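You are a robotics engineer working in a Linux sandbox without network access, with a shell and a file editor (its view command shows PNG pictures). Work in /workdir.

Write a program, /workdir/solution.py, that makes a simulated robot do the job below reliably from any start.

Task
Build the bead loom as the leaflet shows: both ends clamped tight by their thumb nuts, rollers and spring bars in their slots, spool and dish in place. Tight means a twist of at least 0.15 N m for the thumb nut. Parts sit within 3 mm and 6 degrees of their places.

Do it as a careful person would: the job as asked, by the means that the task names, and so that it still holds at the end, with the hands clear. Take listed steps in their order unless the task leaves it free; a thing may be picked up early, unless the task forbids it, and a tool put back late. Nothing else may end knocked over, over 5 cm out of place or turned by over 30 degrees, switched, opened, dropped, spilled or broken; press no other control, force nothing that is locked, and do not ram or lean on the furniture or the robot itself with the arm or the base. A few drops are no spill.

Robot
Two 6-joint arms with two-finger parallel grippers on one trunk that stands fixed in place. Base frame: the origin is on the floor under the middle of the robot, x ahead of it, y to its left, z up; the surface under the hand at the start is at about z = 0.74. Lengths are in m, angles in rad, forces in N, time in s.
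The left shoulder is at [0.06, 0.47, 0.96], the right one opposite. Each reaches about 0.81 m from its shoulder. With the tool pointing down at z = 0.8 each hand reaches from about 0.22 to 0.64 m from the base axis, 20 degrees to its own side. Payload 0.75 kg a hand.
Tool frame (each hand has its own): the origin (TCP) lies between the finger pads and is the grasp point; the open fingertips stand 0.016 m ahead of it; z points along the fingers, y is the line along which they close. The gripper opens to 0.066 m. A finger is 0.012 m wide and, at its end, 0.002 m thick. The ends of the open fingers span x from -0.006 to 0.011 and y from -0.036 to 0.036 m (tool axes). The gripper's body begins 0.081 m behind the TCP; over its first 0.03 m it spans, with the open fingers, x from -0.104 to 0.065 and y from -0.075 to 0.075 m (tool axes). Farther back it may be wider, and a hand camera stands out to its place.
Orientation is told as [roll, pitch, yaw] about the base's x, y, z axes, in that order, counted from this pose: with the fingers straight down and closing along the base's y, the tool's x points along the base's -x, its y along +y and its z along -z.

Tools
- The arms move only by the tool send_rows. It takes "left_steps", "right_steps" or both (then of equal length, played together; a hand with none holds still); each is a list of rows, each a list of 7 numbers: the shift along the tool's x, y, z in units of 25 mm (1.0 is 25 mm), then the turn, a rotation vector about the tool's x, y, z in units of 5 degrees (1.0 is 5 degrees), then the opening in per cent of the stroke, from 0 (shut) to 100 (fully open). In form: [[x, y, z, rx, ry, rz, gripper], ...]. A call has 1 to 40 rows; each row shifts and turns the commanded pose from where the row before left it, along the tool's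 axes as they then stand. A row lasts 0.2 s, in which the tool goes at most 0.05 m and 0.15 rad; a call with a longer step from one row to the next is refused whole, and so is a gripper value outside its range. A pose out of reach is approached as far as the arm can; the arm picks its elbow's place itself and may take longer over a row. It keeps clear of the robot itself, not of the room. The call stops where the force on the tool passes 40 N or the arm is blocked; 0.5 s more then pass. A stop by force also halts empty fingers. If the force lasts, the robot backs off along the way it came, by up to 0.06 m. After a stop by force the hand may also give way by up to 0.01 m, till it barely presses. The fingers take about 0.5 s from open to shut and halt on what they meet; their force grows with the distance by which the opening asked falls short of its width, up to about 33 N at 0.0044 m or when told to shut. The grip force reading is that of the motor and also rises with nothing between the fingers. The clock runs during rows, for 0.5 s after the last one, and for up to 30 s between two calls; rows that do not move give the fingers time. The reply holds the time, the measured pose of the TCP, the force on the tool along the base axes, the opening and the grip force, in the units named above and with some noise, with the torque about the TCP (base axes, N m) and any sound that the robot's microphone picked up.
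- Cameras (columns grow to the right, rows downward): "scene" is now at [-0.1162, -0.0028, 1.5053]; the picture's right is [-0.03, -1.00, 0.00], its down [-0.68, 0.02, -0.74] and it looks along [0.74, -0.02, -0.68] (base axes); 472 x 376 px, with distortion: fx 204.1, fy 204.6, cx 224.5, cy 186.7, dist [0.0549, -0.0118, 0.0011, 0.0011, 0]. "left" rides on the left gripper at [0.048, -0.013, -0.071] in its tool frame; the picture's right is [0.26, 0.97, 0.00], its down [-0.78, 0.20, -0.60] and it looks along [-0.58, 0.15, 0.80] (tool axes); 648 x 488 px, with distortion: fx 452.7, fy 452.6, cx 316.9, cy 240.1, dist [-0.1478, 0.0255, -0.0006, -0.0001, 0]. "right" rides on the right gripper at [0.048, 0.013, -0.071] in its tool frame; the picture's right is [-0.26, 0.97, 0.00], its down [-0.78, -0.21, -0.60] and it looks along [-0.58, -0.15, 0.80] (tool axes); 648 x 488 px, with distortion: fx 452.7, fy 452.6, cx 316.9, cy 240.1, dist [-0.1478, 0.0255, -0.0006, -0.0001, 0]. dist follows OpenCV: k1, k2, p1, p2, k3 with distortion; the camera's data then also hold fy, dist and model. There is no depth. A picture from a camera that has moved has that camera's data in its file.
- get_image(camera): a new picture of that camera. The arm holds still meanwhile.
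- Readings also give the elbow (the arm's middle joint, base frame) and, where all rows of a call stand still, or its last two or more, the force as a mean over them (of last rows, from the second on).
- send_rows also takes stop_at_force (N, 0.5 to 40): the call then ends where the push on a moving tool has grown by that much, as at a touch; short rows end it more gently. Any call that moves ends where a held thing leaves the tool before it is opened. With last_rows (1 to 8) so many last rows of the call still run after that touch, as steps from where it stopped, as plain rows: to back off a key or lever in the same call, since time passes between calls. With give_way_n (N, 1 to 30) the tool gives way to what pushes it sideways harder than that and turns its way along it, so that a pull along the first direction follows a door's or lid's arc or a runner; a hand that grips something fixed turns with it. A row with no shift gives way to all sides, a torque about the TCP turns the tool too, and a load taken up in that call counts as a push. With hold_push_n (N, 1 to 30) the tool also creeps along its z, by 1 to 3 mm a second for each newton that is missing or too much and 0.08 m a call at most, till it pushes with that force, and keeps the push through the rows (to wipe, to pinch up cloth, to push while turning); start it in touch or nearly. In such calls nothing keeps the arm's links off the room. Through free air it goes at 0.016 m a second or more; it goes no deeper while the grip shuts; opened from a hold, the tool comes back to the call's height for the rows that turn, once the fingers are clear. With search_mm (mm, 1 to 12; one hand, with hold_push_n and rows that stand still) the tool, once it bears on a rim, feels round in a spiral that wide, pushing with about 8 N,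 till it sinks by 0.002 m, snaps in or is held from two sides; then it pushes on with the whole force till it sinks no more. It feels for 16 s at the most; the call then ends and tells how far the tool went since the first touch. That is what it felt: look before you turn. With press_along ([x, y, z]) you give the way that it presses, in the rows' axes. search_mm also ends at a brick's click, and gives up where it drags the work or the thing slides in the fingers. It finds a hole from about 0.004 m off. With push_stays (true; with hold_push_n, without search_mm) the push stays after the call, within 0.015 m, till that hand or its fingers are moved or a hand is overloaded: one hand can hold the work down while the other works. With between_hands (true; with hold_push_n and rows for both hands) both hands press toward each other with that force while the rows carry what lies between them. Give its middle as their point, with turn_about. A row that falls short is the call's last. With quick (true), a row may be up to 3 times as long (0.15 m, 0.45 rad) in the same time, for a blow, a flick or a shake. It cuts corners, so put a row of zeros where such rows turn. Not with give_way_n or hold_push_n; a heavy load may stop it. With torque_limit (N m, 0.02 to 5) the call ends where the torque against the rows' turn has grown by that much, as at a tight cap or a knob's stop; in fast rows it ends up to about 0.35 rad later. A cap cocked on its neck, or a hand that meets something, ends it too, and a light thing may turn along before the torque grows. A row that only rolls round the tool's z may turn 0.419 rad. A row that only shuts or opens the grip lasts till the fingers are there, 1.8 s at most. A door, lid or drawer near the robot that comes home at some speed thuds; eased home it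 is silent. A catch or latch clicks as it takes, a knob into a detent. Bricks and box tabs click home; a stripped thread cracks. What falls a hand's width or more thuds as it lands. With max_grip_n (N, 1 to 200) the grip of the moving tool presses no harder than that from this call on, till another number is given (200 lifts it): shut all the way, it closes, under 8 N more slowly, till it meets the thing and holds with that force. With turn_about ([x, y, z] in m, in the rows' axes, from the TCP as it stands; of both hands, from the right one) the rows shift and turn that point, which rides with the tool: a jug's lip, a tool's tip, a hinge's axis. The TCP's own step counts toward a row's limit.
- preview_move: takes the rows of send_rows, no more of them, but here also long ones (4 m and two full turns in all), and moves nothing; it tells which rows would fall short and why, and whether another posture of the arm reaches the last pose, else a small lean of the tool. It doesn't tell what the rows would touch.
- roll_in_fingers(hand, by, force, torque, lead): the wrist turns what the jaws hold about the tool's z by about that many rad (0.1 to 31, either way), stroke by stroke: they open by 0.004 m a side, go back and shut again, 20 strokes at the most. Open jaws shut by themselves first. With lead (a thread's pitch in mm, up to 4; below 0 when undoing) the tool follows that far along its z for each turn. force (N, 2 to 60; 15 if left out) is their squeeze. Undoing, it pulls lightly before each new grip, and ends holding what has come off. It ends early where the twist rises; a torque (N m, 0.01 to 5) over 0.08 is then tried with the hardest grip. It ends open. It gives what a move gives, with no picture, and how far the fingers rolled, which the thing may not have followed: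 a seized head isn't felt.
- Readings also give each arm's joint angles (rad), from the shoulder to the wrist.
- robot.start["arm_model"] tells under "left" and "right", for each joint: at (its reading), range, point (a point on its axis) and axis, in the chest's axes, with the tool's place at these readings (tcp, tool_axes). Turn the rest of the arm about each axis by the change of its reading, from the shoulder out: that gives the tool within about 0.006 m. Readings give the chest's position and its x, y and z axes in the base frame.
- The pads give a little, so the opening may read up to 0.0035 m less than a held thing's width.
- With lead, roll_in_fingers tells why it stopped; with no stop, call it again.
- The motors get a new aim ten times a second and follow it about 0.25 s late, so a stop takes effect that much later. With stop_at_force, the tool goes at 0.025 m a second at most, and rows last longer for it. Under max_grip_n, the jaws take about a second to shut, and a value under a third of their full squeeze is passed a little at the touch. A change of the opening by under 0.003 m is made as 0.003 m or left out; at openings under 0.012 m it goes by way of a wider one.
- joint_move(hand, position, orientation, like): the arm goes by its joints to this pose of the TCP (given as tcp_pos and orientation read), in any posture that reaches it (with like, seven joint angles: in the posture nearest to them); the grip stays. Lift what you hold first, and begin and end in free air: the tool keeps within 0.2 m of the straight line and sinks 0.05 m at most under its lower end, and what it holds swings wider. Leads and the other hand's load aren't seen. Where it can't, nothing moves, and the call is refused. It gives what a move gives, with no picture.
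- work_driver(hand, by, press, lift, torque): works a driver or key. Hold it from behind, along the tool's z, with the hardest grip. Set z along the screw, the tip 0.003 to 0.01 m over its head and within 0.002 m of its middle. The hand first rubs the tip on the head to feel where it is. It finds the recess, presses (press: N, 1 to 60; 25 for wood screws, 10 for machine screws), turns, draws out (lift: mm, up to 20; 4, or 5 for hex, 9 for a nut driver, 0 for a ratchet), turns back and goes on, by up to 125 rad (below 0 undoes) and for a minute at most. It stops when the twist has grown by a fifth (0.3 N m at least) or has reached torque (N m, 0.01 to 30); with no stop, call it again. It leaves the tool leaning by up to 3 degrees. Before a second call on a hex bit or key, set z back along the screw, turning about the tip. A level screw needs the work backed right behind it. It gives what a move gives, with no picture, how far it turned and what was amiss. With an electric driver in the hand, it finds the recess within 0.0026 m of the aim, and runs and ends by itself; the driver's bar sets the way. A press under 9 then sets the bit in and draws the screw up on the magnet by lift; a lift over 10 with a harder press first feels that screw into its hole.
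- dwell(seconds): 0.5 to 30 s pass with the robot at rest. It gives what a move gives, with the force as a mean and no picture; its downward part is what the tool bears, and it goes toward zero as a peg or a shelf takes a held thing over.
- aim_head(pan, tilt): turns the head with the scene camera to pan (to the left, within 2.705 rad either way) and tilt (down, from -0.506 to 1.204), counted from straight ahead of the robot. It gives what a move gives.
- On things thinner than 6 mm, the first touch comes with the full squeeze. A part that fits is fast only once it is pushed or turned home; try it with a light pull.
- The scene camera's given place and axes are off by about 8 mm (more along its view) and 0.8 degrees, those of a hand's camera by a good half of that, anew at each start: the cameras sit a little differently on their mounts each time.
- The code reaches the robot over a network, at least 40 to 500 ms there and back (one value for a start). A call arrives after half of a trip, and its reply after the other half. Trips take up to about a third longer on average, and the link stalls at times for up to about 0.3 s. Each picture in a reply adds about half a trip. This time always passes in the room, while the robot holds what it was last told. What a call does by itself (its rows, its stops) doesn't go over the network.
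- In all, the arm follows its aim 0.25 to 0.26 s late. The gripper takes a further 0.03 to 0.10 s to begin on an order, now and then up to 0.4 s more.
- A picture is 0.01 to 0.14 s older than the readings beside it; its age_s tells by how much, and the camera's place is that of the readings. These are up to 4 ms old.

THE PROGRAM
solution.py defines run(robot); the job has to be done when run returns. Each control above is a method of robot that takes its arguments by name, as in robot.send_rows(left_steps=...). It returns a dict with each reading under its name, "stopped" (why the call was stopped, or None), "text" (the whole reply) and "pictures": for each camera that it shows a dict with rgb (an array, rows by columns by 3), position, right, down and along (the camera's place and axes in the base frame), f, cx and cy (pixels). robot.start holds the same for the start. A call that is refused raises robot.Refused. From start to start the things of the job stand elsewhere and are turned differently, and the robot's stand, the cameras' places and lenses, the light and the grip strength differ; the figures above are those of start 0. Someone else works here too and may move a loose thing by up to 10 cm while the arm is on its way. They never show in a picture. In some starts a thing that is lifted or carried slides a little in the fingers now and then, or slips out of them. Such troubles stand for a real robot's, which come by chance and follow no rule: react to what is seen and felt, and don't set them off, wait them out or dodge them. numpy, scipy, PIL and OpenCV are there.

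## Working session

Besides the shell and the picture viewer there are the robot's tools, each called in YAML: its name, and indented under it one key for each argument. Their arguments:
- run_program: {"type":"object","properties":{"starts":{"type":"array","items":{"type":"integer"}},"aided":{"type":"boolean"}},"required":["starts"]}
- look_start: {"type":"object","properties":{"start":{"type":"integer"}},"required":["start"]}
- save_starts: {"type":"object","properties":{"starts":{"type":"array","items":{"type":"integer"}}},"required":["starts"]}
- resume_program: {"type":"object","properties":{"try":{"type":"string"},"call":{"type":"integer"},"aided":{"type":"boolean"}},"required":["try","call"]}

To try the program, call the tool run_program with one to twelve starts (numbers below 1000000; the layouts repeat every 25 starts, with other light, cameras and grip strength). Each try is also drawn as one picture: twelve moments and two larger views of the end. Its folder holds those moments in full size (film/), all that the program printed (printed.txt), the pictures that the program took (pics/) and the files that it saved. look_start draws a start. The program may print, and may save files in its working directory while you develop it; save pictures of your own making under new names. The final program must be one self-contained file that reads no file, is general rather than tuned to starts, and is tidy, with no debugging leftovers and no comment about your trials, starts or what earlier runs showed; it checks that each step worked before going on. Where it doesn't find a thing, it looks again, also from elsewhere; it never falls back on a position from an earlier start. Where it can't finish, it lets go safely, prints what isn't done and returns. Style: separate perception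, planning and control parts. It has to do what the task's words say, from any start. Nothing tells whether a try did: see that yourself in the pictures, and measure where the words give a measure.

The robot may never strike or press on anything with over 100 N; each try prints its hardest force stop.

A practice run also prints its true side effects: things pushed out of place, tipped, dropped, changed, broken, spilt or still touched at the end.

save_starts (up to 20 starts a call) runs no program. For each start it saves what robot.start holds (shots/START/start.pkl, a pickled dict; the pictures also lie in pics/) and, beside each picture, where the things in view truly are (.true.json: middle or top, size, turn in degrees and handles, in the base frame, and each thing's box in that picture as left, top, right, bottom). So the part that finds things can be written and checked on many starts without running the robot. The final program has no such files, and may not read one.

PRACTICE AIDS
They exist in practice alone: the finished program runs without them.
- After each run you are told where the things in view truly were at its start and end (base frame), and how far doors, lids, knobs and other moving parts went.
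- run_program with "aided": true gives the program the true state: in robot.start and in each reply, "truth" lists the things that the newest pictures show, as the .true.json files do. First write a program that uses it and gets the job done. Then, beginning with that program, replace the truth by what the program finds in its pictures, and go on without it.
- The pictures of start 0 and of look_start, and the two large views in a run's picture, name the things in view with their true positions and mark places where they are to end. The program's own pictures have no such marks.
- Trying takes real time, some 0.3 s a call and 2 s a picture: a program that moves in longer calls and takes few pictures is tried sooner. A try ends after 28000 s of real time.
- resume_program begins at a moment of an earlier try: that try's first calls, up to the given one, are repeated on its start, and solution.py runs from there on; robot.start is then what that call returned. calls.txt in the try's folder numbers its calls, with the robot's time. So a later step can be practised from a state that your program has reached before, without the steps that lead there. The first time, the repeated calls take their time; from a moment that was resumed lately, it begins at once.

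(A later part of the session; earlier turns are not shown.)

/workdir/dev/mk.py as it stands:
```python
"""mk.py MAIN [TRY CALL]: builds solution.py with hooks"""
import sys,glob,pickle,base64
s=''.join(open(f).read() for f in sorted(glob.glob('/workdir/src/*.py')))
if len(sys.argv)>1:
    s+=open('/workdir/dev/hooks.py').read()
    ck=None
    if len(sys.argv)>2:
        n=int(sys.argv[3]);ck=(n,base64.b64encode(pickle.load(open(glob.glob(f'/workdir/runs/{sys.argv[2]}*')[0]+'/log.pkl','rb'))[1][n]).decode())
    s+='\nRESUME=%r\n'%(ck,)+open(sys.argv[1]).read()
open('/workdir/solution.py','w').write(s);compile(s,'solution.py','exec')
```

```bash
cd /workdir; cat src/1_geometry.py src/2_models.py
```

```text
"""Builds the bead loom with two arms and their hand cameras.

The file has five parts: geometry, models of the things, perception, planning and control.
Poses are 4 x 4 matrices in metres; the drawings of the parts are in millimetres.
"""
import copy
import functools
import itertools

import cv2
import numpy as np
from scipy.optimize import least_squares
from scipy.spatial import ConvexHull
from scipy.spatial.transform import Rotation

# ---------------------------------------------------------------------------------------------
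# Geometry
# ---------------------------------------------------------------------------------------------

MM = 1e-3
DEG = np.pi / 180
X, Y, Z = np.eye(3)
HANDS = ("left", "right")
TABLE = 0.74
TOOL_DOWN = np.diag([-1.0, 1.0, -1.0])


def pose(rotation=None, place=(0, 0, 0)):
    result = np.eye(4)
    if rotation is not None:
        result[:3, :3] = rotation
    result[:3, 3] = place
    return result


def shift(x, y, z):
    return pose(None, (x, y, z))


def turn(vector):
    return cv2.Rodrigues(np.array(vector, float))[0]


def spin(vector):
    return pose(turn(vector))


def turn_vector(rotation):
    return Rotation.from_matrix(rotation[:3, :3]).as_rotvec()


def level(x, y, z, yaw=0.0):
    return pose(turn(yaw * Z), (x, y, z))


def inverse(frame):
    return pose(frame[:3, :3].T, -frame[:3, :3].T @ frame[:3, 3])


def carry(frame, points):
    return np.asarray(points, float) @ frame[:3, :3].T + frame[:3, 3]


def nudge(frame, step):
    """The frame shifted by step[:3] and turned about its own origin by step[3:], in outer axes."""
    return pose(turn(step[3:]) @ frame[:3, :3], frame[:3, 3] + step[:3])


def offset(start, end):
    """The step that nudges start onto end."""
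    return np.r_[end[:3, 3] - start[:3, 3], turn_vector(end[:3, :3] @ start[:3, :3].T)]


def raised(frame, height):
    return shift(0, 0, height) @ frame


def unit(vectors):
    return vectors / (np.linalg.norm(vectors, axis=-1, keepdims=True) + 1e-12)


def wrap(angle):
    return (angle + np.pi) % (2 * np.pi) - np.pi


def yaw_of(frame):
    return np.arctan2(frame[1, 0], frame[0, 0])


def distance(first, second):
    """Horizontal distance between two frames."""
    return np.linalg.norm(first[:2, 3] - second[:2, 3])


class Kinematics:
    """One arm: waist, shoulder, elbow, forearm roll, wrist pitch and wrist roll."""

    UPPER, FORE, WRIST = 0.3059, 0.3, 0.1997

    def __init__(self, hand):
        self.shoulder = np.array([0.06, 0.47 if hand == "left" else -0.47, 0.96])

    def chain(self, joints):
        """The tool's pose, and each joint's axis and place."""
        rotation, place = np.eye(3), self.shoulder
        axes, places = [], []
        lengths = (0, self.UPPER, self.FORE, 0, self.WRIST, 0)
        for angle, axis, length in zip(joints, (Z, Y, Y, Z, Y, Z), lengths):
            axes.append(rotation @ axis)
            places.append(place)
            rotation = rotation @ turn(angle * axis)
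            place = place + length * rotation[:, 2]
        return pose(rotation, place), np.array(axes), np.array(places)

    def forward(self, joints):
        return self.chain(joints)[0]

    def jacobian(self, joints, point=None):
        tool, axes, places = self.chain(joints)
        point = tool[:3, 3] if point is None else point
        return np.vstack([np.cross(axes, point - places).T, axes.T])

    def solve(self, tools):
        """Joint angles for one tool pose or many; the elbow is straight where they are out of reach."""
        along, side = tools[..., :3, 2], tools[..., :3, 1]
        wrist = tools[..., :3, 3] - self.WRIST * along - self.shoulder
        waist = np.arctan2(wrist[..., 1], wrist[..., 0])
        cosine = ((wrist ** 2).sum(-1) - self.UPPER ** 2 - self.FORE ** 2) / (2 * self.UPPER * self.FORE)
        elbow = np.arccos(np.clip(cosine, -1, 1))
        shoulder = (np.arctan2(np.hypot(wrist[..., 0], wrist[..., 1]), wrist[..., 2])
                    - np.arctan2(self.FORE * np.sin(elbow), self.UPPER + self.FORE * np.cos(elbow)))
        slope = shoulder + elbow
        across = np.stack([-np.sin(waist), np.cos(waist), 0 * waist], -1)
        forearm = np.stack([np.cos(waist) * np.sin(slope), np.sin(waist) * np.sin(slope), np.cos(slope)], -1)
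        hinge = unit(np.cross(forearm, along))
        twist = np.arctan2((np.cross(across, hinge) * forearm).sum(-1), (across * hinge).sum(-1))
        pitch = np.arccos(np.clip((forearm * along).sum(-1), -1, 1))
        roll = np.arctan2((np.cross(hinge, side) * along).sum(-1), (hinge * side).sum(-1))
        return np.stack([waist, shoulder, elbow, twist, pitch, roll], -1)


# ---------------------------------------------------------------------------------------------
# Models: drawings of the parts and of the gripper
# ---------------------------------------------------------------------------------------------

OUT, IN, UP, DOWN = (1, 0), (-1, 0), (0, 1), (0, -1)
RACK_SLOTS = (-57, -19, 19, 57)


class Shape:
    """Edges to match in pictures, convex solids that hide and collide, and their paint."""

    def __init__(self, spacing):
        self.spacing = spacing
        self.edges, self.limbs, self.corners, self.planes, self.paints = [], [], [], [], []

    def steps(self, length, least=1):
        count = max(least, round(abs(length) / self.spacing))
        return (np.arange(count) + 0.5) / count

    def edge(self, start, end, first, second):
        """A straight edge between two faces with these normals."""
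        start, end = np.array(start, float), np.array(end, float)
        for share in self.steps(np.linalg.norm(end - start)):
            self.edges.append(np.r_[(start + share * (end - start)) * MM, unit(end - start), first, second])

    def ring(self, radius, height, first, second, centre=(0, 0)):
        """A round edge; the normals of its faces are given as (outward, upward)."""
        for angle in 2 * np.pi * self.steps(2 * np.pi * radius, 12):
            out = np.array([np.cos(angle), np.sin(angle), 0])
            self.edges.append(np.r_[(np.r_[centre, height] + radius * out) * MM, np.cross(Z, out),
                                    first[0] * out + first[1] * Z, second[0] * out + second[1] * Z])

    def solid(self, paint, points):
        hull = ConvexHull(np.array(points, float) * MM)
        self.corners.append(hull.points[hull.vertices])
        self.planes.append(np.unique(hull.equations.round(6), axis=0))
        self.paints.append(paint)

    def box(self, paint, xs, ys, zs):
        self.solid(paint, list(itertools.product(xs, ys, zs)))

    def cylinder(self, paint, radius, low, high, centre=(0, 0), outline=1.0):
        """An upright cylinder; outline is the density of the samples on its sides."""
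        self.solid(paint, [(centre[0] + radius * np.cos(a), centre[1] + radius * np.sin(a), z)
                           for a in np.arange(16) * np.pi / 8 for z in (low, high)])
        for share in self.steps(outline * (high - low)) if outline else ():
            self.limbs.append(np.r_[centre, low + share * (high - low), radius] * MM)

    def slab(self, paint, half_x, half_y, height, corner, lower_edges=True):
        self.box(paint, (-half_x, half_x), (-half_y, half_y), (0, height - 1.2))
        for side in (1, -1):
            for z, normal in [(height, Z), (0, -Z)][:1 + lower_edges]:
                x, y = half_x - corner, half_y - corner
                self.edge((-x, side * half_y, z), (x, side * half_y, z), side * Y, normal)
                self.edge((side * half_x, -y, z), (side * half_x, y, z), side * X, normal)

    def cheeks(self, paint, posts, foot, inner, outer):
        """Two slotted walls. Each post is (left, right, top, height of the floor to its right)."""
        bevel, profile = 1.9, [(posts[0][0], foot)]
        pieces = []
        for (left, right, top, floor), following in zip(posts, posts[1:] + [None]):
            cap = [(left, top - bevel), (left + bevel, top), (right - bevel, top), (right, top - bevel)]
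            profile += cap + [(right, floor)]
            pieces.append(cap + [(left, foot - 1), (right, foot - 1)])
            if following and following[0] > right:
                profile.append((following[0], floor))
                pieces.append(list(itertools.product((right, following[0]), (foot - 1, floor))))
        profile = np.array([p for p, before in zip(profile, [None] + profile) if p != before])
        along = unit(np.diff(profile, axis=0))
        normals = np.c_[-along[:, 1], 0 * along[:, 0], along[:, 0]]
        for side in (1, -1):
            for y, facing in ((side * outer, side * Y), (side * inner, -side * Y)):
                for start, end, normal in zip(profile, profile[1:], normals):
                    self.edge((start[0], y, start[1]), (end[0], y, end[1]), normal, facing)
            for (x, z), first, second in zip(profile[1:], normals, normals[1:]):
                self.edge((x, side * outer, z), (x, side * inner, z), first, second)
            self.edge((posts[0][0], side * inner, foot), (posts[-1][1], side * inner, foot), -side * Y, -side * Y)
            for piece in pieces:
                self.solid(paint, [(x, side * y, z) for x, z in piece for y in (inner, outer)])

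    def add(self, other, frame):
        """Takes in a finished upright drawing at this pose."""
        edges = other.edges.reshape(-1, 4, 3) @ frame[:3, :3].T
        edges[:, 0] += frame[:3, 3]
        self.edges += list(edges.reshape(-1, 12))
        self.limbs += list(np.c_[carry(frame, other.limbs[:, :3]), other.limbs[:, 3]])
        for paint, corners in zip(other.paints, other.corners):
            self.solid(paint, carry(frame, corners) / MM)

    def finish(self, rotation=np.eye(3)):
        """Closes the drawing and turns it as a whole."""
        self.axis = rotation @ Z
        self.edges = (np.reshape(self.edges, (-1, 4, 3)) @ rotation.T).reshape(-1, 12)
        self.limbs = np.reshape(self.limbs, (-1, 4)) @ pose(rotation).T
        self.corners = [corners @ rotation.T for corners in self.corners]
        most = max(len(planes) for planes in self.planes)
        self.planes = np.array([np.resize(planes, (most, 4)) for planes in self.planes]) @ pose(rotation).T
        self.hull = np.vstack(self.corners)
        self.middle = (self.hull.min(0) + self.hull.max(0)) / 2
        self.radius = np.linalg.norm(self.hull - self.middle, axis=1).max()
        self.sample_skin()
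        self.probes = np.vstack([self.hull, self.edges[::2, :3], self.skin[:120]])
        return self

    def sample_skin(self, count=400):
        triangles, paints = [], []
        for corners, paint in zip(self.corners, self.paints):
            faces = corners[ConvexHull(corners).simplices]
            triangles += list(faces)
            paints += [paint] * len(faces)
        triangles, chance = np.array(triangles), np.random.default_rng(0)
        normals = np.cross(triangles[:, 1] - triangles[:, 0], triangles[:, 2] - triangles[:, 0])
        areas = np.linalg.norm(normals, axis=1)
        picks = chance.choice(len(areas), count, p=areas / areas.sum())
        points = (chance.dirichlet([1, 1, 1], count)[:, :, None] * triangles[picks]).sum(1)
        outside = self.gap(points) > -0.1 * MM
        self.skin, self.skin_normals = points[outside], unit(normals[picks][outside])
        self.skin_paints = np.array(paints)[picks][outside]

    def gap(self, points):
        """A lower bound on the distance of each point from the solids; negative inside."""
        return (np.tensordot(points, self.planes[..., :3], (-1, -1)) + self.planes[..., 3]).max(-1).min(-1)

    def hides(self, points, eye, grown=-0.2 * MM):
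        near = np.tensordot(points, self.planes[..., :3], (-1, -1)) + self.planes[..., 3] - grown
        far = self.planes[..., :3] @ eye + self.planes[..., 3] - grown
        crossing = near / (near - far + 1e-15)
        enters = np.where((near > 0) & (far <= 0), crossing, 0).max(-1)
        leaves = np.where((near <= 0) & (far > 0), crossing, 1).min(-1)
        return ((enters < leaves) & ~((near > 0) & (far > 0)).any(-1)).any(-1)

    def contour(self, eye):
        """Points and directions of the edges that can be seen from eye."""
        points, along, first, second = np.split(self.edges, 4, axis=1)
        sight = unit(eye - points)
        facing = np.maximum((sight * first).sum(1), (sight * second).sum(1)) > 0.02
        points, along = [points[facing]], [along[facing]]
        centres, radii = self.limbs[:, :3], self.limbs[:, 3:]
        across = np.cross(self.axis, eye - centres)
        cosine = radii / (np.linalg.norm(across, axis=1, keepdims=True) + 1e-9)
        across, sine = unit(across), np.sqrt(np.maximum(0, 1 - cosine ** 2))
        for side in (1, -1):
            rim = centres + radii * (cosine * np.cross(across, self.axis) + side * sine * across)
            points.append(rim[cosine[:, 0] < 1])
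            along.append(np.tile(self.axis, (len(points[-1]), 1)))
        points, along = np.vstack(points), np.vstack(along)
        free = ~self.hides(points, eye)
        return points[free], along[free]


def draw_board():
    shape = Shape(5.0)
    shape.slab("walnut", 168, 60, 20, 8, lower_edges=False)
    pins = [((64, 0), 42.2, "brass"), ((-64, 0), 42.2, "brass"), ((124, 0), 28.9, "brass"),
            ((-124, 0), 28.9, "brass"), ((0, 36), 46.2, "brass")]
    for centre, top, paint in pins:
        shape.cylinder(paint, 2.75, 20, top - 0.5, centre, outline=2)
        shape.ring(2.1, top, UP, UP, centre)
        shape.ring(2.75, 20, OUT, OUT, centre)
    shape.ring(25.3, 19, IN, IN, (0, -26))
    return shape.finish()


def draw_end():
    shape = Shape(3.0)
    shape.slab("beech", 56, 28.95, 9.5, 3)
    for x in (-38, 22):
        shape.ring(3.2, 8.5, IN, UP, (x, 0))
    posts = [(-1.75, 6.65, 62.7, 52.65), (13.5, 26, 62.7, 37.6), (26, 37.7, 39.5, 25.5), (46.6, 55.1, 39.5, 9.5)]
    shape.cheeks("beech", posts, 9.5, 21.15, 28.8)
    return shape.finish()


def draw_rack():
    shape = Shape(4.0)
    shape.slab("card", 78, 34, 6, 4, lower_edges=False)
    posts = []
    for x in RACK_SLOTS:
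        posts += [(x - 19, x - 4.5, 24, 12), (x + 4.5, x + 19, 24, 22.1 if x < RACK_SLOTS[-1] else 6)]
    shape.cheeks("card", posts, 6, 21.05, 28.85)
    return shape.finish()


def draw_nut():
    shape = Shape(1.5)
    shape.cylinder("brass", 12.7, 5.6, 13.4)
    shape.cylinder("brass", 8, 0, 5.6, outline=0)
    shape.ring(12.35, 14, OUT, UP)
    shape.ring(12.7, 5.6, OUT, DOWN)
    shape.ring(3.28, 14, IN, UP)
    shape.ring(3.28, 0, IN, DOWN)
    shape.ring(7.7, 0, DOWN, DOWN)
    return shape.finish()


def draw_spool():
    shape = Shape(1.5)
    shape.cylinder("yarn", 13.4, 3, 31)
    for side in (1, -1):
        shape.cylinder("beech", 14, 17 + 14 * side, 17 + 16.3 * side)
        shape.ring(14, 17 + 16.3 * side, OUT, (0, side))
        shape.ring(14, 17 + 14.2 * side, OUT, OUT)
        shape.ring(13.5, 17 + 12.3 * side, OUT, OUT)
        shape.ring(3.3, 17 + 16.2 * side, IN, (0, side))
    return shape.finish()


def draw_dish():
    shape = Shape(2.5)
    shape.cylinder("china", 24.9, 0, 21.4)
    shape.ring(25, 21.4, OUT, UP)
    shape.ring(21.8, 22, IN, UP)
    shape.ring(24.9, 0.6, OUT, DOWN)
    return shape.finish()


def draw_rod(paint, body, shoulder, neck, knob, end):
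    """A roller or a spring bar along x: a body, two necks and two knobs, with bevelled edges."""
    shape, bevel, start = Shape(1.5), 1.5, 29.9
    shape.cylinder(paint, body, -shoulder + bevel, shoulder - bevel)
    for side in (1, -1):
        shape.cylinder(paint, neck, side * shoulder, side * start)
        shape.cylinder(paint, knob, side * (start + bevel), side * (end - bevel))
        for radius, face, way in ((body, shoulder, 1), (knob, start, -1), (knob, end, 1)):
            slope = (0.7, 0.7 * side * way)
            shape.ring(radius, side * (face - way * bevel), OUT, slope)
            shape.ring(radius - bevel, side * face, slope, (0, side * way))
    return shape.finish(turn(np.pi / 2 * Y))


def finger_section(side, opening, depth):
    """The four corners of a finger at that depth behind its tip."""
    xs = (8.7 + 0.204 * depth, -1.1 - 0.363 * depth)
    ys = (0.102 * depth - 0.15, 2.15 + 0.426 * depth)
    return [np.array([x, side * (opening / 2 + y), 16 - depth]) for x in xs for y in ys]


@functools.lru_cache(None)
def draw_fingers(opening):
    """The fingers in the tool's frame."""
    shape = Shape(1.5)
    for side in (1, -1):
        section = functools.partial(finger_section, side, opening)
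        shape.solid("black", section(0) + section(54))
        knuckle = [(x, side * (opening / 2 + y), z) for x in (-26, 27) for y in (7, 27) for z in (-50, -80)]
        shape.solid("black", section(54) + knuckle)
        shape.edge(section(0)[0], section(0)[2], -side * Y, -side * Y)
        shape.edge(section(0)[2], section(40)[2], -side * Y, -side * Y)
        shape.edge(section(0)[1], section(25)[1], X, X)
    return shape.finish()


def fingers(width):
    return draw_fingers(round(width / MM))


def draw_housing():
    shape = Shape(1.0)
    shape.box("black", (-32, 32), (-76, 76), (-125, -79))
    shape.box("black", (30, 66), (-26, 26), (-100, -64))
    shape.box("black", (-105, -30), (-26, 26), (-160, -92))
    return shape.finish()


SHAPES = {"board": draw_board(), "end": draw_end(), "rack": draw_rack(), "nut": draw_nut(),
          "spool": draw_spool(), "dish": draw_dish(),
          "roller": draw_rod("teal", 7.95, 20.35, 4, 8.9, 38.9),
          "bar": draw_rod("steel", 5.55, 19.9, 3, 5.45, 34.95)}
HOUSING = draw_housing()
RODS, ROUND = ("roller", "bar"), ("nut", "spool", "dish")
PARTS = {"end": 2, "nut": 2, "roller": 2, "bar": 2, "dish": 1, "spool": 1}
FULL_OPENING = 0.066

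# The ways in which each kind can lie on something level.
HEADINGS = [spin(angle * DEG * Z) for angle in range(0, 360, 30)]
ON_SIDE = [heading @ spin(np.pi / 2 * Y) for heading in HEADINGS]
UPRIGHT, UPSIDE_DOWN = np.eye(4), spin(np.pi * Y)
LIES = {"end": HEADINGS, "roller": HEADINGS[:6], "bar": HEADINGS[:6], "spool": [UPRIGHT] + ON_SIDE[:6],
        "nut": [UPRIGHT, UPSIDE_DOWN] + ON_SIDE, "dish": [UPRIGHT, UPSIDE_DOWN] + ON_SIDE}

# The poses that a fit may mistake for the right one.
MIX_UPS = {"board": [spin(np.pi * Z)], "end": [spin(np.pi * Z)], "rack": [shift(x * MM, 0, 0) for x in (-76, -38, 38, 76)]}


def end_place(side):
    """Where an end sits on the board, on side 0 or 1."""
    return spin(side * np.pi * Z) @ shift(102 * MM, 0, 20 * MM)


@functools.lru_cache(None)
def draw_loom(sides):
    """The board with its ends mounted on these sides."""
    shape = Shape(5.0)
    shape.add(SHAPES["board"], np.eye(4))
    for side in sides:
        shape.add(SHAPES["end"], end_place(side))
    return shape.finish()


class Thing:
    """A thing, resting with its origin at a known height; seat is set while it sits on another.
    A nut keeps count of the goes at tightening it, and once it is down, the twists that they have met."""

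    def __init__(self, kind, frame, height):
        self.kind, self.shape, self.frame, self.height = kind, SHAPES[kind], frame, height
        self.seat, self.twists, self.goes, self.moves = None, [], 0, 0

    @property
    def tight(self):
        """The twist reads coarsely, and the less of it the fingers pass on, the more strokes it takes."""
        return len(self.twists) >= np.interp(np.median(self.twists or 0), (0.08, 0.11, 0.16, 0.25), (100, 30, 18, 6))

    @property
    def placed(self):
        return bool(self.seat) and self.seat.host.kind != "rack"

    @property
    def middle(self):
        return carry(self.frame, self.shape.middle)


class Seat:
    """A part's place on its host, or with no host on the table. A part that is lowered onto it meets
    its rim at the height entry, and comes to rest at the height floor. Below the height guided it
    slides home by itself."""

    def __init__(self, kind, host, frame, entry, floor=0.0, guided=0.0):
        self.kind, self.host, self.local = kind, host, frame
        self.entry, self.floor, self.guided = entry, floor, guided

    @property
    def frame(self):
        return self.host.frame @ self.local if self.host else self.local


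def seats_on(host):
    """The places that a board or an end offers."""
    if host.kind == "end":
        return [Seat("roller", host, level(42.15 * MM, 0, 29.5 * MM, np.pi / 2), 17 * MM),
                Seat("bar", host, level(10.1 * MM, 0, 55.65 * MM, np.pi / 2), 10 * MM)]
    seats = [Seat("dish", host, shift(0, -26 * MM, 13 * MM), 7 * MM),
             Seat("spool", host, shift(0, 36 * MM, 20 * MM), 26.2 * MM, guided=18 * MM)]
    for side in (0, 1):
        seats += [Seat("end", host, end_place(side), 22.2 * MM),
                  Seat("nut", host, end_place(side) @ shift(-38 * MM, 0, 9.5 * MM), 12.7 * MM, 6 * MM)]
    return seats
```

```bash
cd /workdir; cat src/5_control.py; cp -r src src_bak_038; python dev/mk.py; wc solution.py; grep -n "print\|open(\|pickle\|truth" solution.py; python -m pyflakes solution.py 2>&1 | head
```

```text
# ---------------------------------------------------------------------------------------------
# Control: one soft arm with its gripper and camera
# ---------------------------------------------------------------------------------------------

class Arm:
    """Moves by joint angles, aiming ahead of them by the sag and friction that it keeps learning."""

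    REVERSAL = np.array([1.5, 4, 4, 1.5, 1.5, 1.5]) * 1e-3
    TOUCH = 12.0

    def __init__(self, robot, hand):
        self.robot, self.hand, self.kinematics = robot, hand, Kinematics(hand)
        self.side = np.sign(self.kinematics.shoulder[1])
        self.opening, self.held, self.hold = FULL_OPENING, None, None
        self.read(robot.start)
        self.view = View(robot.start["pictures"][hand])
        self.told_mount = inverse(self.kinematics.forward(self.joints)) @ self.view.told
        self.calibration = Calibration(hand, self.told_mount)
        self.tints, self.mounts = [], []
        self.heading, self.driven = np.ones(6), np.zeros(6, bool)
        self.biases = {way: np.zeros(6) for way in (1, -1)}
        self.aim = self.sent = self.joints

    @property
    def tool(self):
        return self.calibration.tool(self.joints)

    def read(self, reply):
        self.reply, self.width = reply, reply[f"{self.hand}_gripper_width"]
        rotation = Rotation.from_euler("xyz", reply[f"{self.hand}_orientation"]).as_matrix() @ TOOL_DOWN
        self.joints = self.kinematics.solve(pose(rotation, reply[f"{self.hand}_tcp_pos"]))
        if self.held:
            self.held.frame = self.tool @ self.hold

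    def look(self):
        view = self.view = View(self.robot.get_image(camera=self.hand)["pictures"][self.hand])
        view.hand, view.joints = self.hand, self.kinematics.solve(view.told @ inverse(self.told_mount))
        if len(self.mounts) < 3 and self.width > FULL_OPENING - MM:
            mount = find_mount(view, self.told_mount)
            if mount is not None:
                self.mounts.append(offset(self.told_mount, mount))
                self.calibration.remount(nudge(self.told_mount, np.median(self.mounts, 0)))
        view.place(self.calibration, fingers(self.width))
        if len(self.tints) < 7:
            self.tints.append(view.table_tint())
        view.tint = np.median(self.tints, 0)
        return view

    def lead(self, joints):
        """How far the aim has to be ahead of the joints for them to get there."""
        reach = Kinematics.UPPER * np.sin(joints[1]) + Kinematics.FORE * np.sin(joints[1] + joints[2])
        sag, friction = np.array([0, -36 * reach, -9, 0, 0, 0]), np.array([2.8, 4.5 + 18 * reach, 6, 2.8, 2.8, 2.8])
        learnt = sum((1 + way * self.heading) / 2 * bias for way, bias in self.biases.items())
        return (sag + self.heading * friction) * 1e-3 + learnt

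    def learn(self, goal, gain=0.5):
        error = np.clip(goal - self.joints, -0.015, 0.015)
        for way, bias in self.biases.items():
            bias[:] = np.clip(bias + gain * error * (self.heading != -way) * self.driven, -0.03, 0.03)

    def row(self, step=np.eye(4)):
        return np.r_[step[:3, 3] / 0.025, turn_vector(step) / (5 * DEG), 100 * self.opening / FULL_OPENING].tolist()

    def rows_to(self, aims, pace, pivot=(0, 0, 0)):
        """Evenly paced rows along these aims, for a pivot that rides with the tool."""
        aims = np.vstack([self.sent, aims])
        poses = [self.kinematics.forward(aim) @ shift(*pivot) for aim in aims]
        steps = np.array([offset(*pair) for pair in zip(poses, poses[1:])])
        lengths = np.max([np.linalg.norm(steps[:, :3], axis=1) / pace, np.linalg.norm(steps[:, 3:], axis=1) / 0.12,
                          np.abs(np.diff(aims, axis=0)).max(1) / 0.14], 0)
        marks, rows, last = np.r_[0, np.cumsum(lengths + 1e-6)], [], poses[0]
        for mark in np.linspace(0, marks[-1], int(marks[-1]) + 2)[1:]:
            following = self.kinematics.forward([np.interp(mark, marks, column) for column in aims.T])
            rows.append(self.row(inverse(last) @ following @ shift(*pivot)))
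            last = following @ shift(*pivot)
        self.sent = aims[-1]
        return rows

    def send(self, rows, **options):
        for first in range(0, len(rows), 40):
            self.read(self.robot.send_rows(**{f"{self.hand}_steps": rows[first:first + 40]}, **options))
            if self.reply["stopped"]:
                self.lose_track()
                raise Setback(f"the {self.hand} arm was stopped: {self.reply['stopped']}")

    def follow(self, legs, pace=0.03, gain=0.5):
        """Goes along legs, each a list of postures, with a short rest between them."""
        rows, expected = [], self.joints
        for leg in legs:
            aims, self.driven = [], np.zeros(6, bool)
            for goal in leg:
                step = goal - expected
                driven = np.abs(step) > np.where(np.sign(step) == self.heading, 4e-4, self.REVERSAL)
                self.heading = np.where(driven, np.sign(step), self.heading)
                self.aim = np.where(driven, goal + self.lead(goal), self.aim)
                expected, self.driven = np.where(driven, goal, expected), self.driven | driven
                aims.append(self.aim)
            rows += self.rows_to(aims, pace) + [self.row()]
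        self.send(rows[:-1])
        self.learn(legs[-1][-1], gain)

    def line(self, start, end):
        count = int(np.linalg.norm(offset(start, end) * [1, 1, 1, 0.2, 0.2, 0.2]) / 0.015) + 1
        postures = self.calibration.joints(np.array([between(start, end, share / count) for share in range(1, count + 1)]))
        return np.clip(postures, LOWEST - [0, 0, 0.25, 0.4, 0.15, 0.15], HIGHEST + [0, 0.014, 0.1, 0.4, 0.07, 0.15])

    def go(self, *tools, pace=0.02, gain=0.5):
        """Takes the tool through these poses in straight lines."""
        self.follow([self.line(*pair) for pair in zip((self.tool,) + tools, tools)], pace, gain)

    def miss(self, tool):
        return np.linalg.norm(offset(self.tool, tool) * [1, 1, 0.5, 0.05, 0.05, 0.05])

    def settle(self, tool, tolerance, tries=3):
        for _ in range(tries):
            self.go(tool, pace=0.012)
            if self.miss(tool) < tolerance:
                break

    def descend(self, tool):
        """Goes the last stretch along the fingers in short steps, and feels after each for a touch."""
        depth = (inverse(self.tool) @ tool)[2, 3]
        for rest in [*np.linspace(depth, 5 * MM, int(depth / 0.016) + 2)[1:], 0, 0, 0]:
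            self.go(tool @ shift(0, 0, -rest), pace=0.012)
            if self.reply[f"{self.hand}_ft_force"][2] > self.TOUCH or not rest and self.miss(tool) < 1.6 * MM:
                break
        if self.tool[2, 3] > tool[2, 3] + 6 * MM:
            raise Setback("the fingers came down on something")

    def grip(self, opening):
        self.opening = opening
        self.send([self.row()], max_grip_n=200)

    def grips(self, kind):
        return -4.5 * MM < self.width - WIDTHS[kind] < 2 * MM

    def ratchet(self, tool, strokes, slowness, opening):
        """Turns what stands between the pads clockwise; gives the twist that the last stroke met.
        The strokes shake the joints loose, so the aim makes no allowance for their friction."""
        goal = self.calibration.joints(tool @ shift(*PADS) @ spin(SWING * Z) @ shift(*-PADS))
        self.heading, self.driven, self.opening = np.zeros(6), np.arange(6) < 5, opening
        self.aim = goal + self.lead(goal)
        rows = self.rows_to([self.aim], 0.012, PADS)
        for self.opening, angle, count in ((opening, -2 * SWING, 2), (0.0, 2 * SWING, 2 * slowness)) * strokes:
            rows += [self.row()] + [self.row(spin(angle / count * Z))] * count + [self.row()]
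        self.send(rows, max_grip_n=28, turn_about=PADS.tolist())
        self.learn(goal, 0.3)
        return self.reply[f"{self.hand}_moment"][2]

    def relax(self):
        """Takes the aim back to where the arm is, so that it presses on nothing."""
        self.heading = np.zeros(6)
        self.aim = self.joints + self.lead(self.joints)
        self.send(self.rows_to([self.aim], 0.012))

    def lose_track(self):
        """After a call that moved the aim by itself, takes it to be near the arm."""
        self.biases = {way: np.zeros(6) for way in (1, -1)}
        self.aim = self.sent = self.joints + self.lead(self.joints)

    def regain_track(self):
        """In free air, sets the aim outright."""
        self.lose_track()
        tool = self.kinematics.forward(self.aim)
        angles = Rotation.from_matrix(tool[:3, :3] @ TOOL_DOWN).as_euler("xyz")
        self.read(self.robot.joint_move(hand=self.hand, position=tool[:3, 3].tolist(), orientation=angles.tolist(),
                                        like=list(self.reply[f"{self.hand}_joint angles"])))
  2136  12560 105665 solution.py
2119:            print("setback:", setback)
2134:        print("not done:", ", ".join(builder.undone()) or "the last check")
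python3.13: No module named pyflakes
```

run_program:
  starts: [200,201,202,203,204,205,206,207,208,209,210,211]

```text
start 200: the program ran to its end; ended at 890 s after 516 calls; force stops 0; side effects: none; picture: runs/039_start200/film.png
truly, at the start (base frame, m): bead loom board middle [0.461, 0.059, 0.763], turned 20.0 degrees; bead loom end middle [0.42, 0.29, 0.771], turned -43.0 degrees; warp roller middle [0.576, 0.346, 0.756], turned -71.0 degrees; spring bar middle [0.589, 0.31, 0.755], turned -71.0 degrees; bead loom end middle [0.45, -0.17, 0.771], turned -40.0 degrees; warp roller middle [0.601, 0.274, 0.756], turned -71.0 degrees; spring bar middle [0.613, 0.238, 0.755], turned -71.0 degrees; bead dish middle [0.614, -0.265, 0.751], turned 75.0 degrees; warp spool middle [0.705, -0.302, 0.757], turned 59.0 degrees; thumb nut middle [0.624, -0.117, 0.747], turned -116.0 degrees; thumb nut middle [0.586, -0.199, 0.747], turned -154.0 degrees
truly, at the end (base frame, m): bead loom board middle [0.418, 0.048, 0.763], turned 35.0 degrees; bead loom end middle [0.334, -0.01, 0.791], turned -145.0 degrees; warp roller middle [0.3, -0.035, 0.79], turned -145.0 degrees; spring bar middle [0.326, -0.017, 0.816], turned -145.0 degrees; bead loom end middle [0.502, 0.106, 0.791], turned 35.0 degrees; warp roller middle [0.537, 0.13, 0.79], turned -145.0 degrees; spring bar middle [0.51, 0.111, 0.816], turned -145.0 degrees; bead dish middle [0.433, 0.027, 0.764], turned 118.0 degrees; warp spool middle [0.397, 0.077, 0.777], turned 114.0 degrees; thumb nut middle [0.47, 0.084, 0.777], turned -113.0 degrees; thumb nut middle [0.365, 0.011, 0.777], turned -161.0 degrees; roller rest middle [0.594, 0.293, 0.752], turned -71.0 degrees

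start 201: the program ran to its end; ended at 1236 s after 591 calls; force stops 0; side effects: none; picture: runs/039_start201/film.png
truly, at the start (base frame, m): bead loom board middle [0.468, -0.02, 0.763], turned 171.0 degrees; bead loom end middle [0.436, 0.263, 0.771], turned 175.0 degrees; warp roller middle [0.586, 0.295, 0.756], turned -103.0 degrees; spring bar middle [0.577, 0.258, 0.755], turned -103.0 degrees; bead loom end middle [0.35, -0.258, 0.771], turned 52.0 degrees; warp roller middle [0.569, 0.221, 0.756], turned -103.0 degrees; spring bar middle [0.561, 0.184, 0.755], turned -103.0 degrees; bead dish middle [0.52, -0.342, 0.751], turned 7.0 degrees; warp spool middle [0.62, -0.156, 0.757], turned 44.0 degrees; thumb nut middle [0.519, -0.145, 0.747], turned 143.0 degrees; thumb nut middle [0.542, -0.211, 0.747], turned -132.0 degrees; roller rest middle [0.573, 0.239, 0.752], turned -103.0 degrees; bead loom leaflet middle [0.786, -0.062, 0.873], turned -85.0 degrees
truly, at the end (base frame, m): bead loom board middle [0.349, 0.126, 0.763], turned 110.0 degrees; bead loom end middle [0.384, 0.03, 0.791], turned -70.0 degrees; warp roller middle [0.299, 0.261, 0.79], turned -70.0 degrees; spring bar middle [0.31, 0.231, 0.816], turned -70.0 degrees; bead loom end middle [0.314, 0.222, 0.791], turned 110.0 degrees; warp roller middle [0.398, -0.009, 0.79], turned -70.0 degrees; spring bar middle [0.387, 0.021, 0.816], turned -70.0 degrees; bead dish middle [0.373, 0.135, 0.764], turned 162.0 degrees; warp spool middle [0.315, 0.114, 0.777], turned 83.0 degrees; thumb nut middle [0.371, 0.066, 0.777], turned 168.0 degrees; thumb nut middle [0.327, 0.187, 0.777], turned -83.0 degrees; roller rest middle [0.568, 0.241, 0.752], turned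 -102.0 degrees

start 202: the program ran to its end; ended at 1530 s after 814 calls; force stops 0; side effects: none; picture: runs/039_start202/film.png
truly, at the start (base frame, m): bead loom board middle [0.452, 0.047, 0.763], turned -22.0 degrees; bead loom end middle [0.375, 0.254, 0.771], turned -34.0 degrees; warp roller middle [0.603, 0.355, 0.756], turned -93.0 degrees; spring bar middle [0.601, 0.317, 0.755], turned -93.0 degrees; bead loom end middle [0.419, -0.149, 0.771], turned 3.0 degrees; warp roller middle [0.599, 0.279, 0.756], turned -93.0 degrees; spring bar middle [0.597, 0.241, 0.755], turned -93.0 degrees; bead dish middle [0.652, -0.363, 0.751], turned -71.0 degrees; warp spool middle [0.631, -0.155, 0.757], turned -97.0 degrees; thumb nut middle [0.551, -0.117, 0.747], turned -84.0 degrees; thumb nut middle [0.584, -0.278, 0.747], turned -128.0 degrees; roller rest middle [0.6, 0.297, 0.752], turned -93.0 degrees
truly, at the end (base frame, m): bead loom board middle [0.413, 0.051, 0.763], turned 33.0 degrees; bead loom end middle [0.328, -0.005, 0.791], turned -147.0 degrees; warp roller middle [0.293, -0.028, 0.79], turned -147.0 degrees; spring bar middle [0.32, -0.011, 0.816], turned -147.0 degrees; bead loom end middle [0.498, 0.107, 0.791], turned 33.0 degrees; warp roller middle [0.533, 0.13, 0.79], turned -147.0 degrees; spring bar middle [0.507, 0.112, 0.816], turned -147.0 degrees; bead dish middle [0.427, 0.03, 0.764], turned 1.0 degrees; warp spool middle [0.393, 0.081, 0.777], turned -54.0 degrees; thumb nut middle [0.466, 0.086, 0.777], turned -74.0 degrees; thumb nut middle [0.359, 0.016, 0.777], turned -117.0 degrees; roller rest middle [0.595, 0.298, 0.752], turned -94.0 degrees
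setback: the right arm was stopped: stopped in row 8 (right hand): the held thing left the tool; the commanded pose is now the measured one
setback: the end isn't where it was
setback: the left arm was stopped: stopped in row 36 (left hand): the held thing left the tool; the commanded pose is now the measured one
setback: the right arm was stopped: stopped in row 1 (right hand): the held thing left the tool; the commanded pose is now the measured one

start 203: the program ran to its end; ended at 1182 s after 583 calls; force stops 0; side effects: none; picture: runs/039_start203/film.png
truly, at the start (base frame, m): bead loom board middle [0.467, 0.02, 0.763], turned 28.0 degrees; bead loom end middle [0.406, 0.262, 0.771], turned 76.0 degrees; warp roller middle [0.623, 0.341, 0.756], turned -99.0 degrees; spring bar middle [0.618, 0.304, 0.755], turned -99.0 degrees; bead loom end middle [0.364, -0.212, 0.771], turned -53.0 degrees; warp roller middle [0.612, 0.266, 0.756], turned -99.0 degrees; spring bar middle [0.606, 0.229, 0.755], turned -99.0 degrees; bead dish middle [0.737, -0.216, 0.751], turned 179.0 degrees; warp spool middle [0.685, -0.156, 0.757], turned 172.0 degrees; thumb nut middle [0.473, -0.201, 0.747], turned 145.0 degrees; thumb nut middle [0.54, -0.196, 0.747], turned -143.0 degrees; roller rest middle [0.614, 0.284, 0.752], turned -99.0 degrees; bead loom leaflet middle [0.814, 0.114, 0.873], turned -92.0 degrees
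truly, at the end (base frame, m): bead loom board middle [0.41, 0.055, 0.763], turned 35.0 degrees; bead loom end middle [0.493, 0.114, 0.791], turned 36.0 degrees; warp roller middle [0.292, -0.029, 0.79], turned -145.0 degrees; spring bar middle [0.318, -0.01, 0.816], turned -145.0 degrees; bead loom end middle [0.326, -0.004, 0.791], turned -145.0 degrees; warp roller middle [0.527, 0.137, 0.79], turned -144.0 degrees; spring bar middle [0.502, 0.119, 0.816], turned -144.0 degrees; bead dish middle [0.425, 0.034, 0.764], turned -87.0 degrees; warp spool middle [0.389, 0.084, 0.777], turned 167.0 degrees; thumb nut middle [0.462, 0.092, 0.777], turned -108.0 degrees; thumb nut middle [0.357, 0.018, 0.777], turned -146.0 degrees; roller rest middle [0.611, 0.285, 0.752], turned -98.0 degrees
setback: the left arm was stopped: stopped in row 30 (left hand): the held thing left the tool; the commanded pose is now the measured one

start 204: the program ran to its end; ended at 988 s after 496 calls; force stops 0; side effects: none; picture: runs/039_start204/film.png
truly, at the start (base frame, m): bead loom board middle [0.478, 0.11, 0.763], turned 91.0 degrees; bead loom end middle [0.346, 0.377, 0.771], turned 3.0 degrees; warp roller middle [0.63, 0.406, 0.756], turned -78.0 degrees; spring bar middle [0.638, 0.369, 0.755], turned -78.0 degrees; bead loom end middle [0.415, -0.258, 0.771], turned -20.0 degrees; warp roller middle [0.646, 0.332, 0.756], turned -78.0 degrees; spring bar middle [0.654, 0.294, 0.755], turned -78.0 degrees; bead dish middle [0.649, -0.2, 0.751], turned -82.0 degrees; warp spool middle [0.549, -0.137, 0.757], turned -74.0 degrees; thumb nut middle [0.577, 0.066, 0.747], turned -142.0 degrees; thumb nut middle [0.513, -0.217, 0.747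], turned 148.0 degrees; roller rest middle [0.642, 0.35, 0.752], turned -78.0 degrees
truly, at the end (base frame, m): bead loom board middle [0.427, 0.093, 0.763], turned 39.0 degrees; bead loom end middle [0.507, 0.157, 0.791], turned 38.0 degrees; warp roller middle [0.315, 0.002, 0.79], turned -142.0 degrees; spring bar middle [0.34, 0.022, 0.816], turned -142.0 degrees; bead loom end middle [0.348, 0.028, 0.791], turned -142.0 degrees; warp roller middle [0.539, 0.182, 0.79], turned -142.0 degrees; spring bar middle [0.515, 0.162, 0.816], turned -142.0 degrees; bead dish middle [0.444, 0.073, 0.764], turned -33.0 degrees; warp spool middle [0.405, 0.121, 0.777], turned 3.0 degrees; thumb nut middle [0.477, 0.133, 0.777], turned -140.0 degrees; thumb nut middle [0.377, 0.052, 0.777], turned 126.0 degrees; loom peg middle [0.469, -0.688, 0.776], turned -90.0 degrees; roller rest middle [0.641, 0.351, 0.752], turned -78.0 degrees; loom peg middle [0.513, -0.688, 0.776], turned -90.0 degrees; loom peg middle [0.469, -0.732, 0.776], turned -90.0 degrees

start 205: the program ran to its end; ended at 1262 s after 626 calls; force stops 0; side effects: none; picture: runs/039_start205/film.png
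truly, at the start (base frame, m): bead loom board middle [0.509, 0.035, 0.763], turned 165.0 degrees; bead loom end middle [0.378, 0.308, 0.771], turned 148.0 degrees; warp roller middle [0.567, 0.356, 0.756], turned -113.0 degrees; spring bar middle [0.552, 0.321, 0.755], turned -113.0 degrees; bead loom end middle [0.371, -0.299, 0.771], turned -22.0 degrees; warp roller middle [0.537, 0.287, 0.756], turned -113.0 degrees; spring bar middle [0.522, 0.252, 0.755], turned -113.0 degrees; bead dish middle [0.577, -0.253, 0.751], turned 6.0 degrees; warp spool middle [0.55, -0.123, 0.757], turned 15.0 degrees; thumb nut middle [0.494, -0.24, 0.747], turned -105.0 degrees; thumb nut middle [0.435, -0.163, 0.747], turned 163.0 degrees; roller rest middle [0.544, 0.303, 0.752], turned -113.0 degrees
truly, at the end (base frame, m): bead loom board middle [0.395, 0.042, 0.763], turned -145.0 degrees; bead loom end middle [0.311, -0.016, 0.791], turned -146.0 degrees; warp roller middle [0.514, 0.123, 0.79], turned -145.0 degrees; spring bar middle [0.488, 0.106, 0.816], turned -145.0 degrees; bead loom end middle [0.479, 0.1, 0.791], turned 35.0 degrees; warp roller middle [0.277, -0.04, 0.79], turned -146.0 degrees; spring bar middle [0.303, -0.022, 0.816], turned -146.0 degrees; bead dish middle [0.38, 0.064, 0.764], turned 60.0 degrees; warp spool middle [0.416, 0.013, 0.777], turned 29.0 degrees; thumb nut middle [0.342, 0.006, 0.777], turned -127.0 degrees; thumb nut middle [0.448, 0.079, 0.777], turned 35.0 degrees; roller rest middle [0.54, 0.306, 0.752], turned -113.0 degrees

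start 206: the program ran to its end; ended at 966 s after 547 calls; force stops 0; side effects: none; picture: runs/039_start206/film.png
truly, at the start (base frame, m): bead loom board middle [0.454, 0.058, 0.763], turned -22.0 degrees; bead loom end middle [0.472, 0.302, 0.771], turned -61.0 degrees; warp roller middle [0.637, 0.374, 0.756], turned -104.0 degrees; spring bar middle [0.628, 0.337, 0.755], turned -104.0 degrees; bead loom end middle [0.355, -0.239, 0.771], turned 12.0 degrees; warp roller middle [0.619, 0.3, 0.756], turned -104.0 degrees; spring bar middle [0.61, 0.263, 0.755], turned -104.0 degrees; bead dish middle [0.577, -0.319, 0.751], turned 16.0 degrees; warp spool middle [0.579, -0.111, 0.757], turned 101.0 degrees; thumb nut middle [0.495, -0.179, 0.747], turned 77.0 degrees; thumb nut middle [0.551, -0.202, 0.747], turned -124.0 degrees; roller rest middle [0.624, 0.318, 0.752], turned -104.0 degrees
truly, at the end (base frame, m): bead loom board middle [0.415, 0.071, 0.763], turned 37.0 degrees; bead loom end middle [0.334, 0.01, 0.791], turned -143.0 degrees; warp roller middle [0.531, 0.157, 0.79], turned -143.0 degrees; spring bar middle [0.326, 0.004, 0.816], turned -143.0 degrees; bead loom end middle [0.497, 0.133, 0.791], turned 37.0 degrees; warp roller middle [0.3, -0.015, 0.79], turned -143.0 degrees; spring bar middle [0.505, 0.138, 0.816], turned -143.0 degrees; bead dish middle [0.431, 0.051, 0.764], turned 63.0 degrees; warp spool middle [0.394, 0.1, 0.777], turned 108.0 degrees; thumb nut middle [0.467, 0.11, 0.777], turned 113.0 degrees; thumb nut middle [0.364, 0.033, 0.777], turned -168.0 degrees; roller rest middle [0.619, 0.321, 0.752], turned -104.0 degrees

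start 207: the program ran to its end; ended at 1139 s after 613 calls; force stops 0; side effects: none; picture: runs/039_start207/film.png
truly, at the start (base frame, m): bead loom board middle [0.444, 0.067, 0.763], turned -21.0 degrees; bead loom end middle [0.452, 0.323, 0.771], turned -60.0 degrees; warp roller middle [0.61, 0.342, 0.756], turned -90.0 degrees; spring bar middle [0.61, 0.304, 0.755], turned -90.0 degrees; bead loom end middle [0.405, -0.13, 0.771], turned -52.0 degrees; warp roller middle [0.61, 0.266, 0.756], turned -90.0 degrees; spring bar middle [0.61, 0.228, 0.755], turned -90.0 degrees; bead dish middle [0.606, -0.294, 0.751], turned -108.0 degrees; warp spool middle [0.567, -0.179, 0.757], turned 56.0 degrees; thumb nut middle [0.498, -0.164, 0.747], turned 46.0 degrees; thumb nut middle [0.478, -0.315, 0.747], turned 145.0 degrees; roller rest middle [0.61, 0.285, 0.752], turned -90.0 degrees
truly, at the end (base frame, m): bead loom board middle [0.39, 0.043, 0.763], turned 40.0 degrees; bead loom end middle [0.311, -0.022, 0.791], turned -140.0 degrees; warp roller middle [0.279, -0.05, 0.79], turned -140.0 degrees; spring bar middle [0.476, 0.114, 0.816], turned -141.0 degrees; bead loom end middle [0.468, 0.108, 0.791], turned 39.0 degrees; warp roller middle [0.501, 0.134, 0.79], turned -141.0 degrees; spring bar middle [0.304, -0.029, 0.816], turned -140.0 degrees; bead dish middle [0.406, 0.022, 0.764], turned -59.0 degrees; warp spool middle [0.367, 0.071, 0.777], turned 86.0 degrees; thumb nut middle [0.34, 0.002, 0.777], turned -49.0 degrees; thumb nut middle [0.439, 0.084, 0.777], turned 26.0 degrees; roller rest middle [0.604, 0.288, 0.752], turned -90.0 degrees
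setback: the fingers slid off the nut

start 208: the program ran to its end; ended at 1232 s after 574 calls; force stops 0; side effects: none; picture: runs/039_start208/film.png
truly, at the start (base frame, m): bead loom board middle [0.403, 0.105, 0.763], turned 73.0 degrees; bead loom end middle [0.408, 0.407, 0.771], turned 113.0 degrees; warp roller middle [0.593, 0.327, 0.756], turned -90.0 degrees; spring bar middle [0.593, 0.289, 0.755], turned -90.0 degrees; bead loom end middle [0.464, -0.193, 0.771], turned 3.0 degrees; warp roller middle [0.593, 0.251, 0.756], turned -90.0 degrees; spring bar middle [0.593, 0.213, 0.755], turned -90.0 degrees; bead dish middle [0.697, -0.159, 0.751], turned 153.0 degrees; warp spool middle [0.583, 0.024, 0.757], turned 125.0 degrees; thumb nut middle [0.614, -0.149, 0.747], turned 106.0 degrees; thumb nut middle [0.573, -0.261, 0.747], turned 22.0 degrees; roller rest middle [0.593, 0.27, 0.752], turned -90.0 degrees
truly, at the end (base frame, m): bead loom board middle [0.367, 0.088, 0.763], turned 58.0 degrees; bead loom end middle [0.421, 0.175, 0.791], turned 57.0 degrees; warp roller middle [0.444, 0.21, 0.79], turned -123.0 degrees; spring bar middle [0.427, 0.183, 0.816], turned -123.0 degrees; bead loom end middle [0.313, 0.002, 0.791], turned -122.0 degrees; warp roller middle [0.291, -0.034, 0.79], turned -122.0 degrees; spring bar middle [0.308, -0.007, 0.816], turned -122.0 degrees; bead dish middle [0.389, 0.075, 0.764], turned -139.0 degrees; warp spool middle [0.336, 0.107, 0.777], turned -157.0 degrees; thumb nut middle [0.401, 0.143, 0.777], turned 59.0 degrees; thumb nut middle [0.333, 0.034, 0.777], turned -17.0 degrees; roller rest middle [0.587, 0.274, 0.752], turned -90.0 degrees; loom peg middle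 [0.469, -0.688, 0.776], turned -90.0 degrees; loom peg middle [0.513, -0.688, 0.776], turned -90.0 degrees; loom peg middle [0.469, -0.732, 0.776], turned -90.0 degrees

start 209: the program ran to its end; ended at 1209 s after 614 calls; force stops 0; side effects: none; picture: runs/039_start209/film.png
truly, at the start (base frame, m): bead loom board middle [0.418, 0.055, 0.763], turned 156.0 degrees; bead loom end middle [0.383, 0.25, 0.771], turned 160.0 degrees; warp roller middle [0.616, 0.383, 0.756], turned -92.0 degrees; spring bar middle [0.615, 0.345, 0.755], turned -92.0 degrees; bead loom end middle [0.393, -0.168, 0.771], turned 72.0 degrees; warp roller middle [0.614, 0.307, 0.756], turned -92.0 degrees; spring bar middle [0.612, 0.269, 0.755], turned -92.0 degrees; bead dish middle [0.605, -0.172, 0.751], turned -154.0 degrees; warp spool middle [0.564, -0.336, 0.757], turned -101.0 degrees; thumb nut middle [0.484, -0.103, 0.747], turned -101.0 degrees; thumb nut middle [0.506, -0.312, 0.747], turned 149.0 degrees
truly, at the end (base frame, m): bead loom board middle [0.411, 0.093, 0.763], turned -148.0 degrees; bead loom end middle [0.324, 0.04, 0.791], turned -148.0 degrees; warp roller middle [0.288, 0.017, 0.79], turned -148.0 degrees; spring bar middle [0.316, 0.034, 0.816], turned -148.0 degrees; bead loom end middle [0.497, 0.147, 0.791], turned 31.0 degrees; warp roller middle [0.533, 0.169, 0.79], turned -149.0 degrees; spring bar middle [0.506, 0.152, 0.816], turned -149.0 degrees; bead dish middle [0.397, 0.115, 0.764], turned -112.0 degrees; warp spool middle [0.43, 0.063, 0.777], turned -94.0 degrees; thumb nut middle [0.356, 0.06, 0.777], turned -161.0 degrees; thumb nut middle [0.465, 0.127, 0.777], turned 27.0 degrees; roller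 rest middle [0.611, 0.328, 0.752], turned -91.0 degrees

start 210: the program ran to its end; ended at 1456 s after 679 calls; force stops 0; side effects: none; picture: runs/039_start210/film.png
truly, at the start (base frame, m): bead loom board middle [0.47, 0.079, 0.763], turned -168.0 degrees; bead loom end middle [0.489, 0.318, 0.771], turned 176.0 degrees; warp roller middle [0.619, 0.389, 0.756], turned -100.0 degrees; spring bar middle [0.613, 0.352, 0.755], turned -100.0 degrees; bead loom end middle [0.365, -0.283, 0.771], turned -121.0 degrees; warp roller middle [0.606, 0.314, 0.756], turned -100.0 degrees; spring bar middle [0.6, 0.277, 0.755], turned -100.0 degrees; bead dish middle [0.531, -0.222, 0.751], turned 53.0 degrees; warp spool middle [0.634, -0.207, 0.757], turned -23.0 degrees; thumb nut middle [0.502, -0.05, 0.747], turned -62.0 degrees; thumb nut middle [0.495, -0.299, 0.747], turned 55.0 degrees
truly, at the end (base frame, m): bead loom board middle [0.407, 0.088, 0.763], turned -145.0 degrees; bead loom end middle [0.323, 0.03, 0.791], turned -145.0 degrees; warp roller middle [0.526, 0.169, 0.79], turned -145.0 degrees; spring bar middle [0.316, 0.024, 0.816], turned -145.0 degrees; bead loom end middle [0.491, 0.146, 0.791], turned 35.0 degrees; warp roller middle [0.289, 0.005, 0.79], turned -145.0 degrees; spring bar middle [0.499, 0.151, 0.816], turned -145.0 degrees; bead dish middle [0.392, 0.109, 0.764], turned -157.0 degrees; warp spool middle [0.428, 0.059, 0.777], turned 12.0 degrees; thumb nut middle [0.46, 0.124, 0.777], turned -9.0 degrees; thumb nut middle [0.355, 0.051, 0.777], turned -17.0 degrees; roller rest middle [0.608, 0.334, 0.752], turned -99.0 degrees
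setback: the left arm was stopped: stopped in row 4 (left hand): the held thing left the tool; the commanded pose is now the measured one
setback: the dish isn't in its place

start 211: the program ran to its end; ended at 1352 s after 650 calls; force stops 0; side effects: none; picture: runs/039_start211/film.png
truly, at the start (base frame, m): bead loom board middle [0.437, -0.05, 0.763], turned -166.0 degrees; bead loom end middle [0.346, 0.211, 0.771], turned -125.0 degrees; warp roller middle [0.579, 0.314, 0.756], turned -78.0 degrees; spring bar middle [0.587, 0.277, 0.755], turned -78.0 degrees; bead loom end middle [0.291, -0.264, 0.771], turned 15.0 degrees; warp roller middle [0.594, 0.24, 0.756], turned -78.0 degrees; spring bar middle [0.602, 0.203, 0.755], turned -78.0 degrees; bead dish middle [0.686, -0.343, 0.751], turned 30.0 degrees; warp spool middle [0.656, -0.216, 0.757], turned -167.0 degrees; thumb nut middle [0.46, -0.233, 0.747], turned 82.0 degrees; thumb nut middle [0.618, -0.348, 0.747], turned 55.0 degrees; roller rest middle [0.591, 0.258, 0.752], turned -78.0 degrees
truly, at the end (base frame, m): bead loom board middle [0.39, 0.066, 0.763], turned -149.0 degrees; bead loom end middle [0.478, 0.118, 0.791], turned 32.0 degrees; warp roller middle [0.268, -0.009, 0.79], turned -149.0 degrees; spring bar middle [0.295, 0.007, 0.816], turned -149.0 degrees; bead loom end middle [0.303, 0.013, 0.791], turned -149.0 degrees; warp roller middle [0.514, 0.14, 0.79], turned -148.0 degrees; spring bar middle [0.487, 0.123, 0.816], turned -148.0 degrees; bead dish middle [0.377, 0.089, 0.764], turned 91.0 degrees; warp spool middle [0.409, 0.035, 0.777], turned -125.0 degrees; thumb nut middle [0.336, 0.033, 0.777], turned 60.0 degrees;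 thumb nut middle [0.445, 0.099, 0.777], turned 38.0 degrees; roller rest middle [0.59, 0.26, 0.752], turned -78.0 degrees
setback: the left arm was stopped: stopped in row 25 (left hand): the held thing left the tool; the commanded pose is now the measured one
setback: the left arm was stopped: stopped in row 27 (left hand): the held thing left the tool; the commanded pose is now the measured one
```

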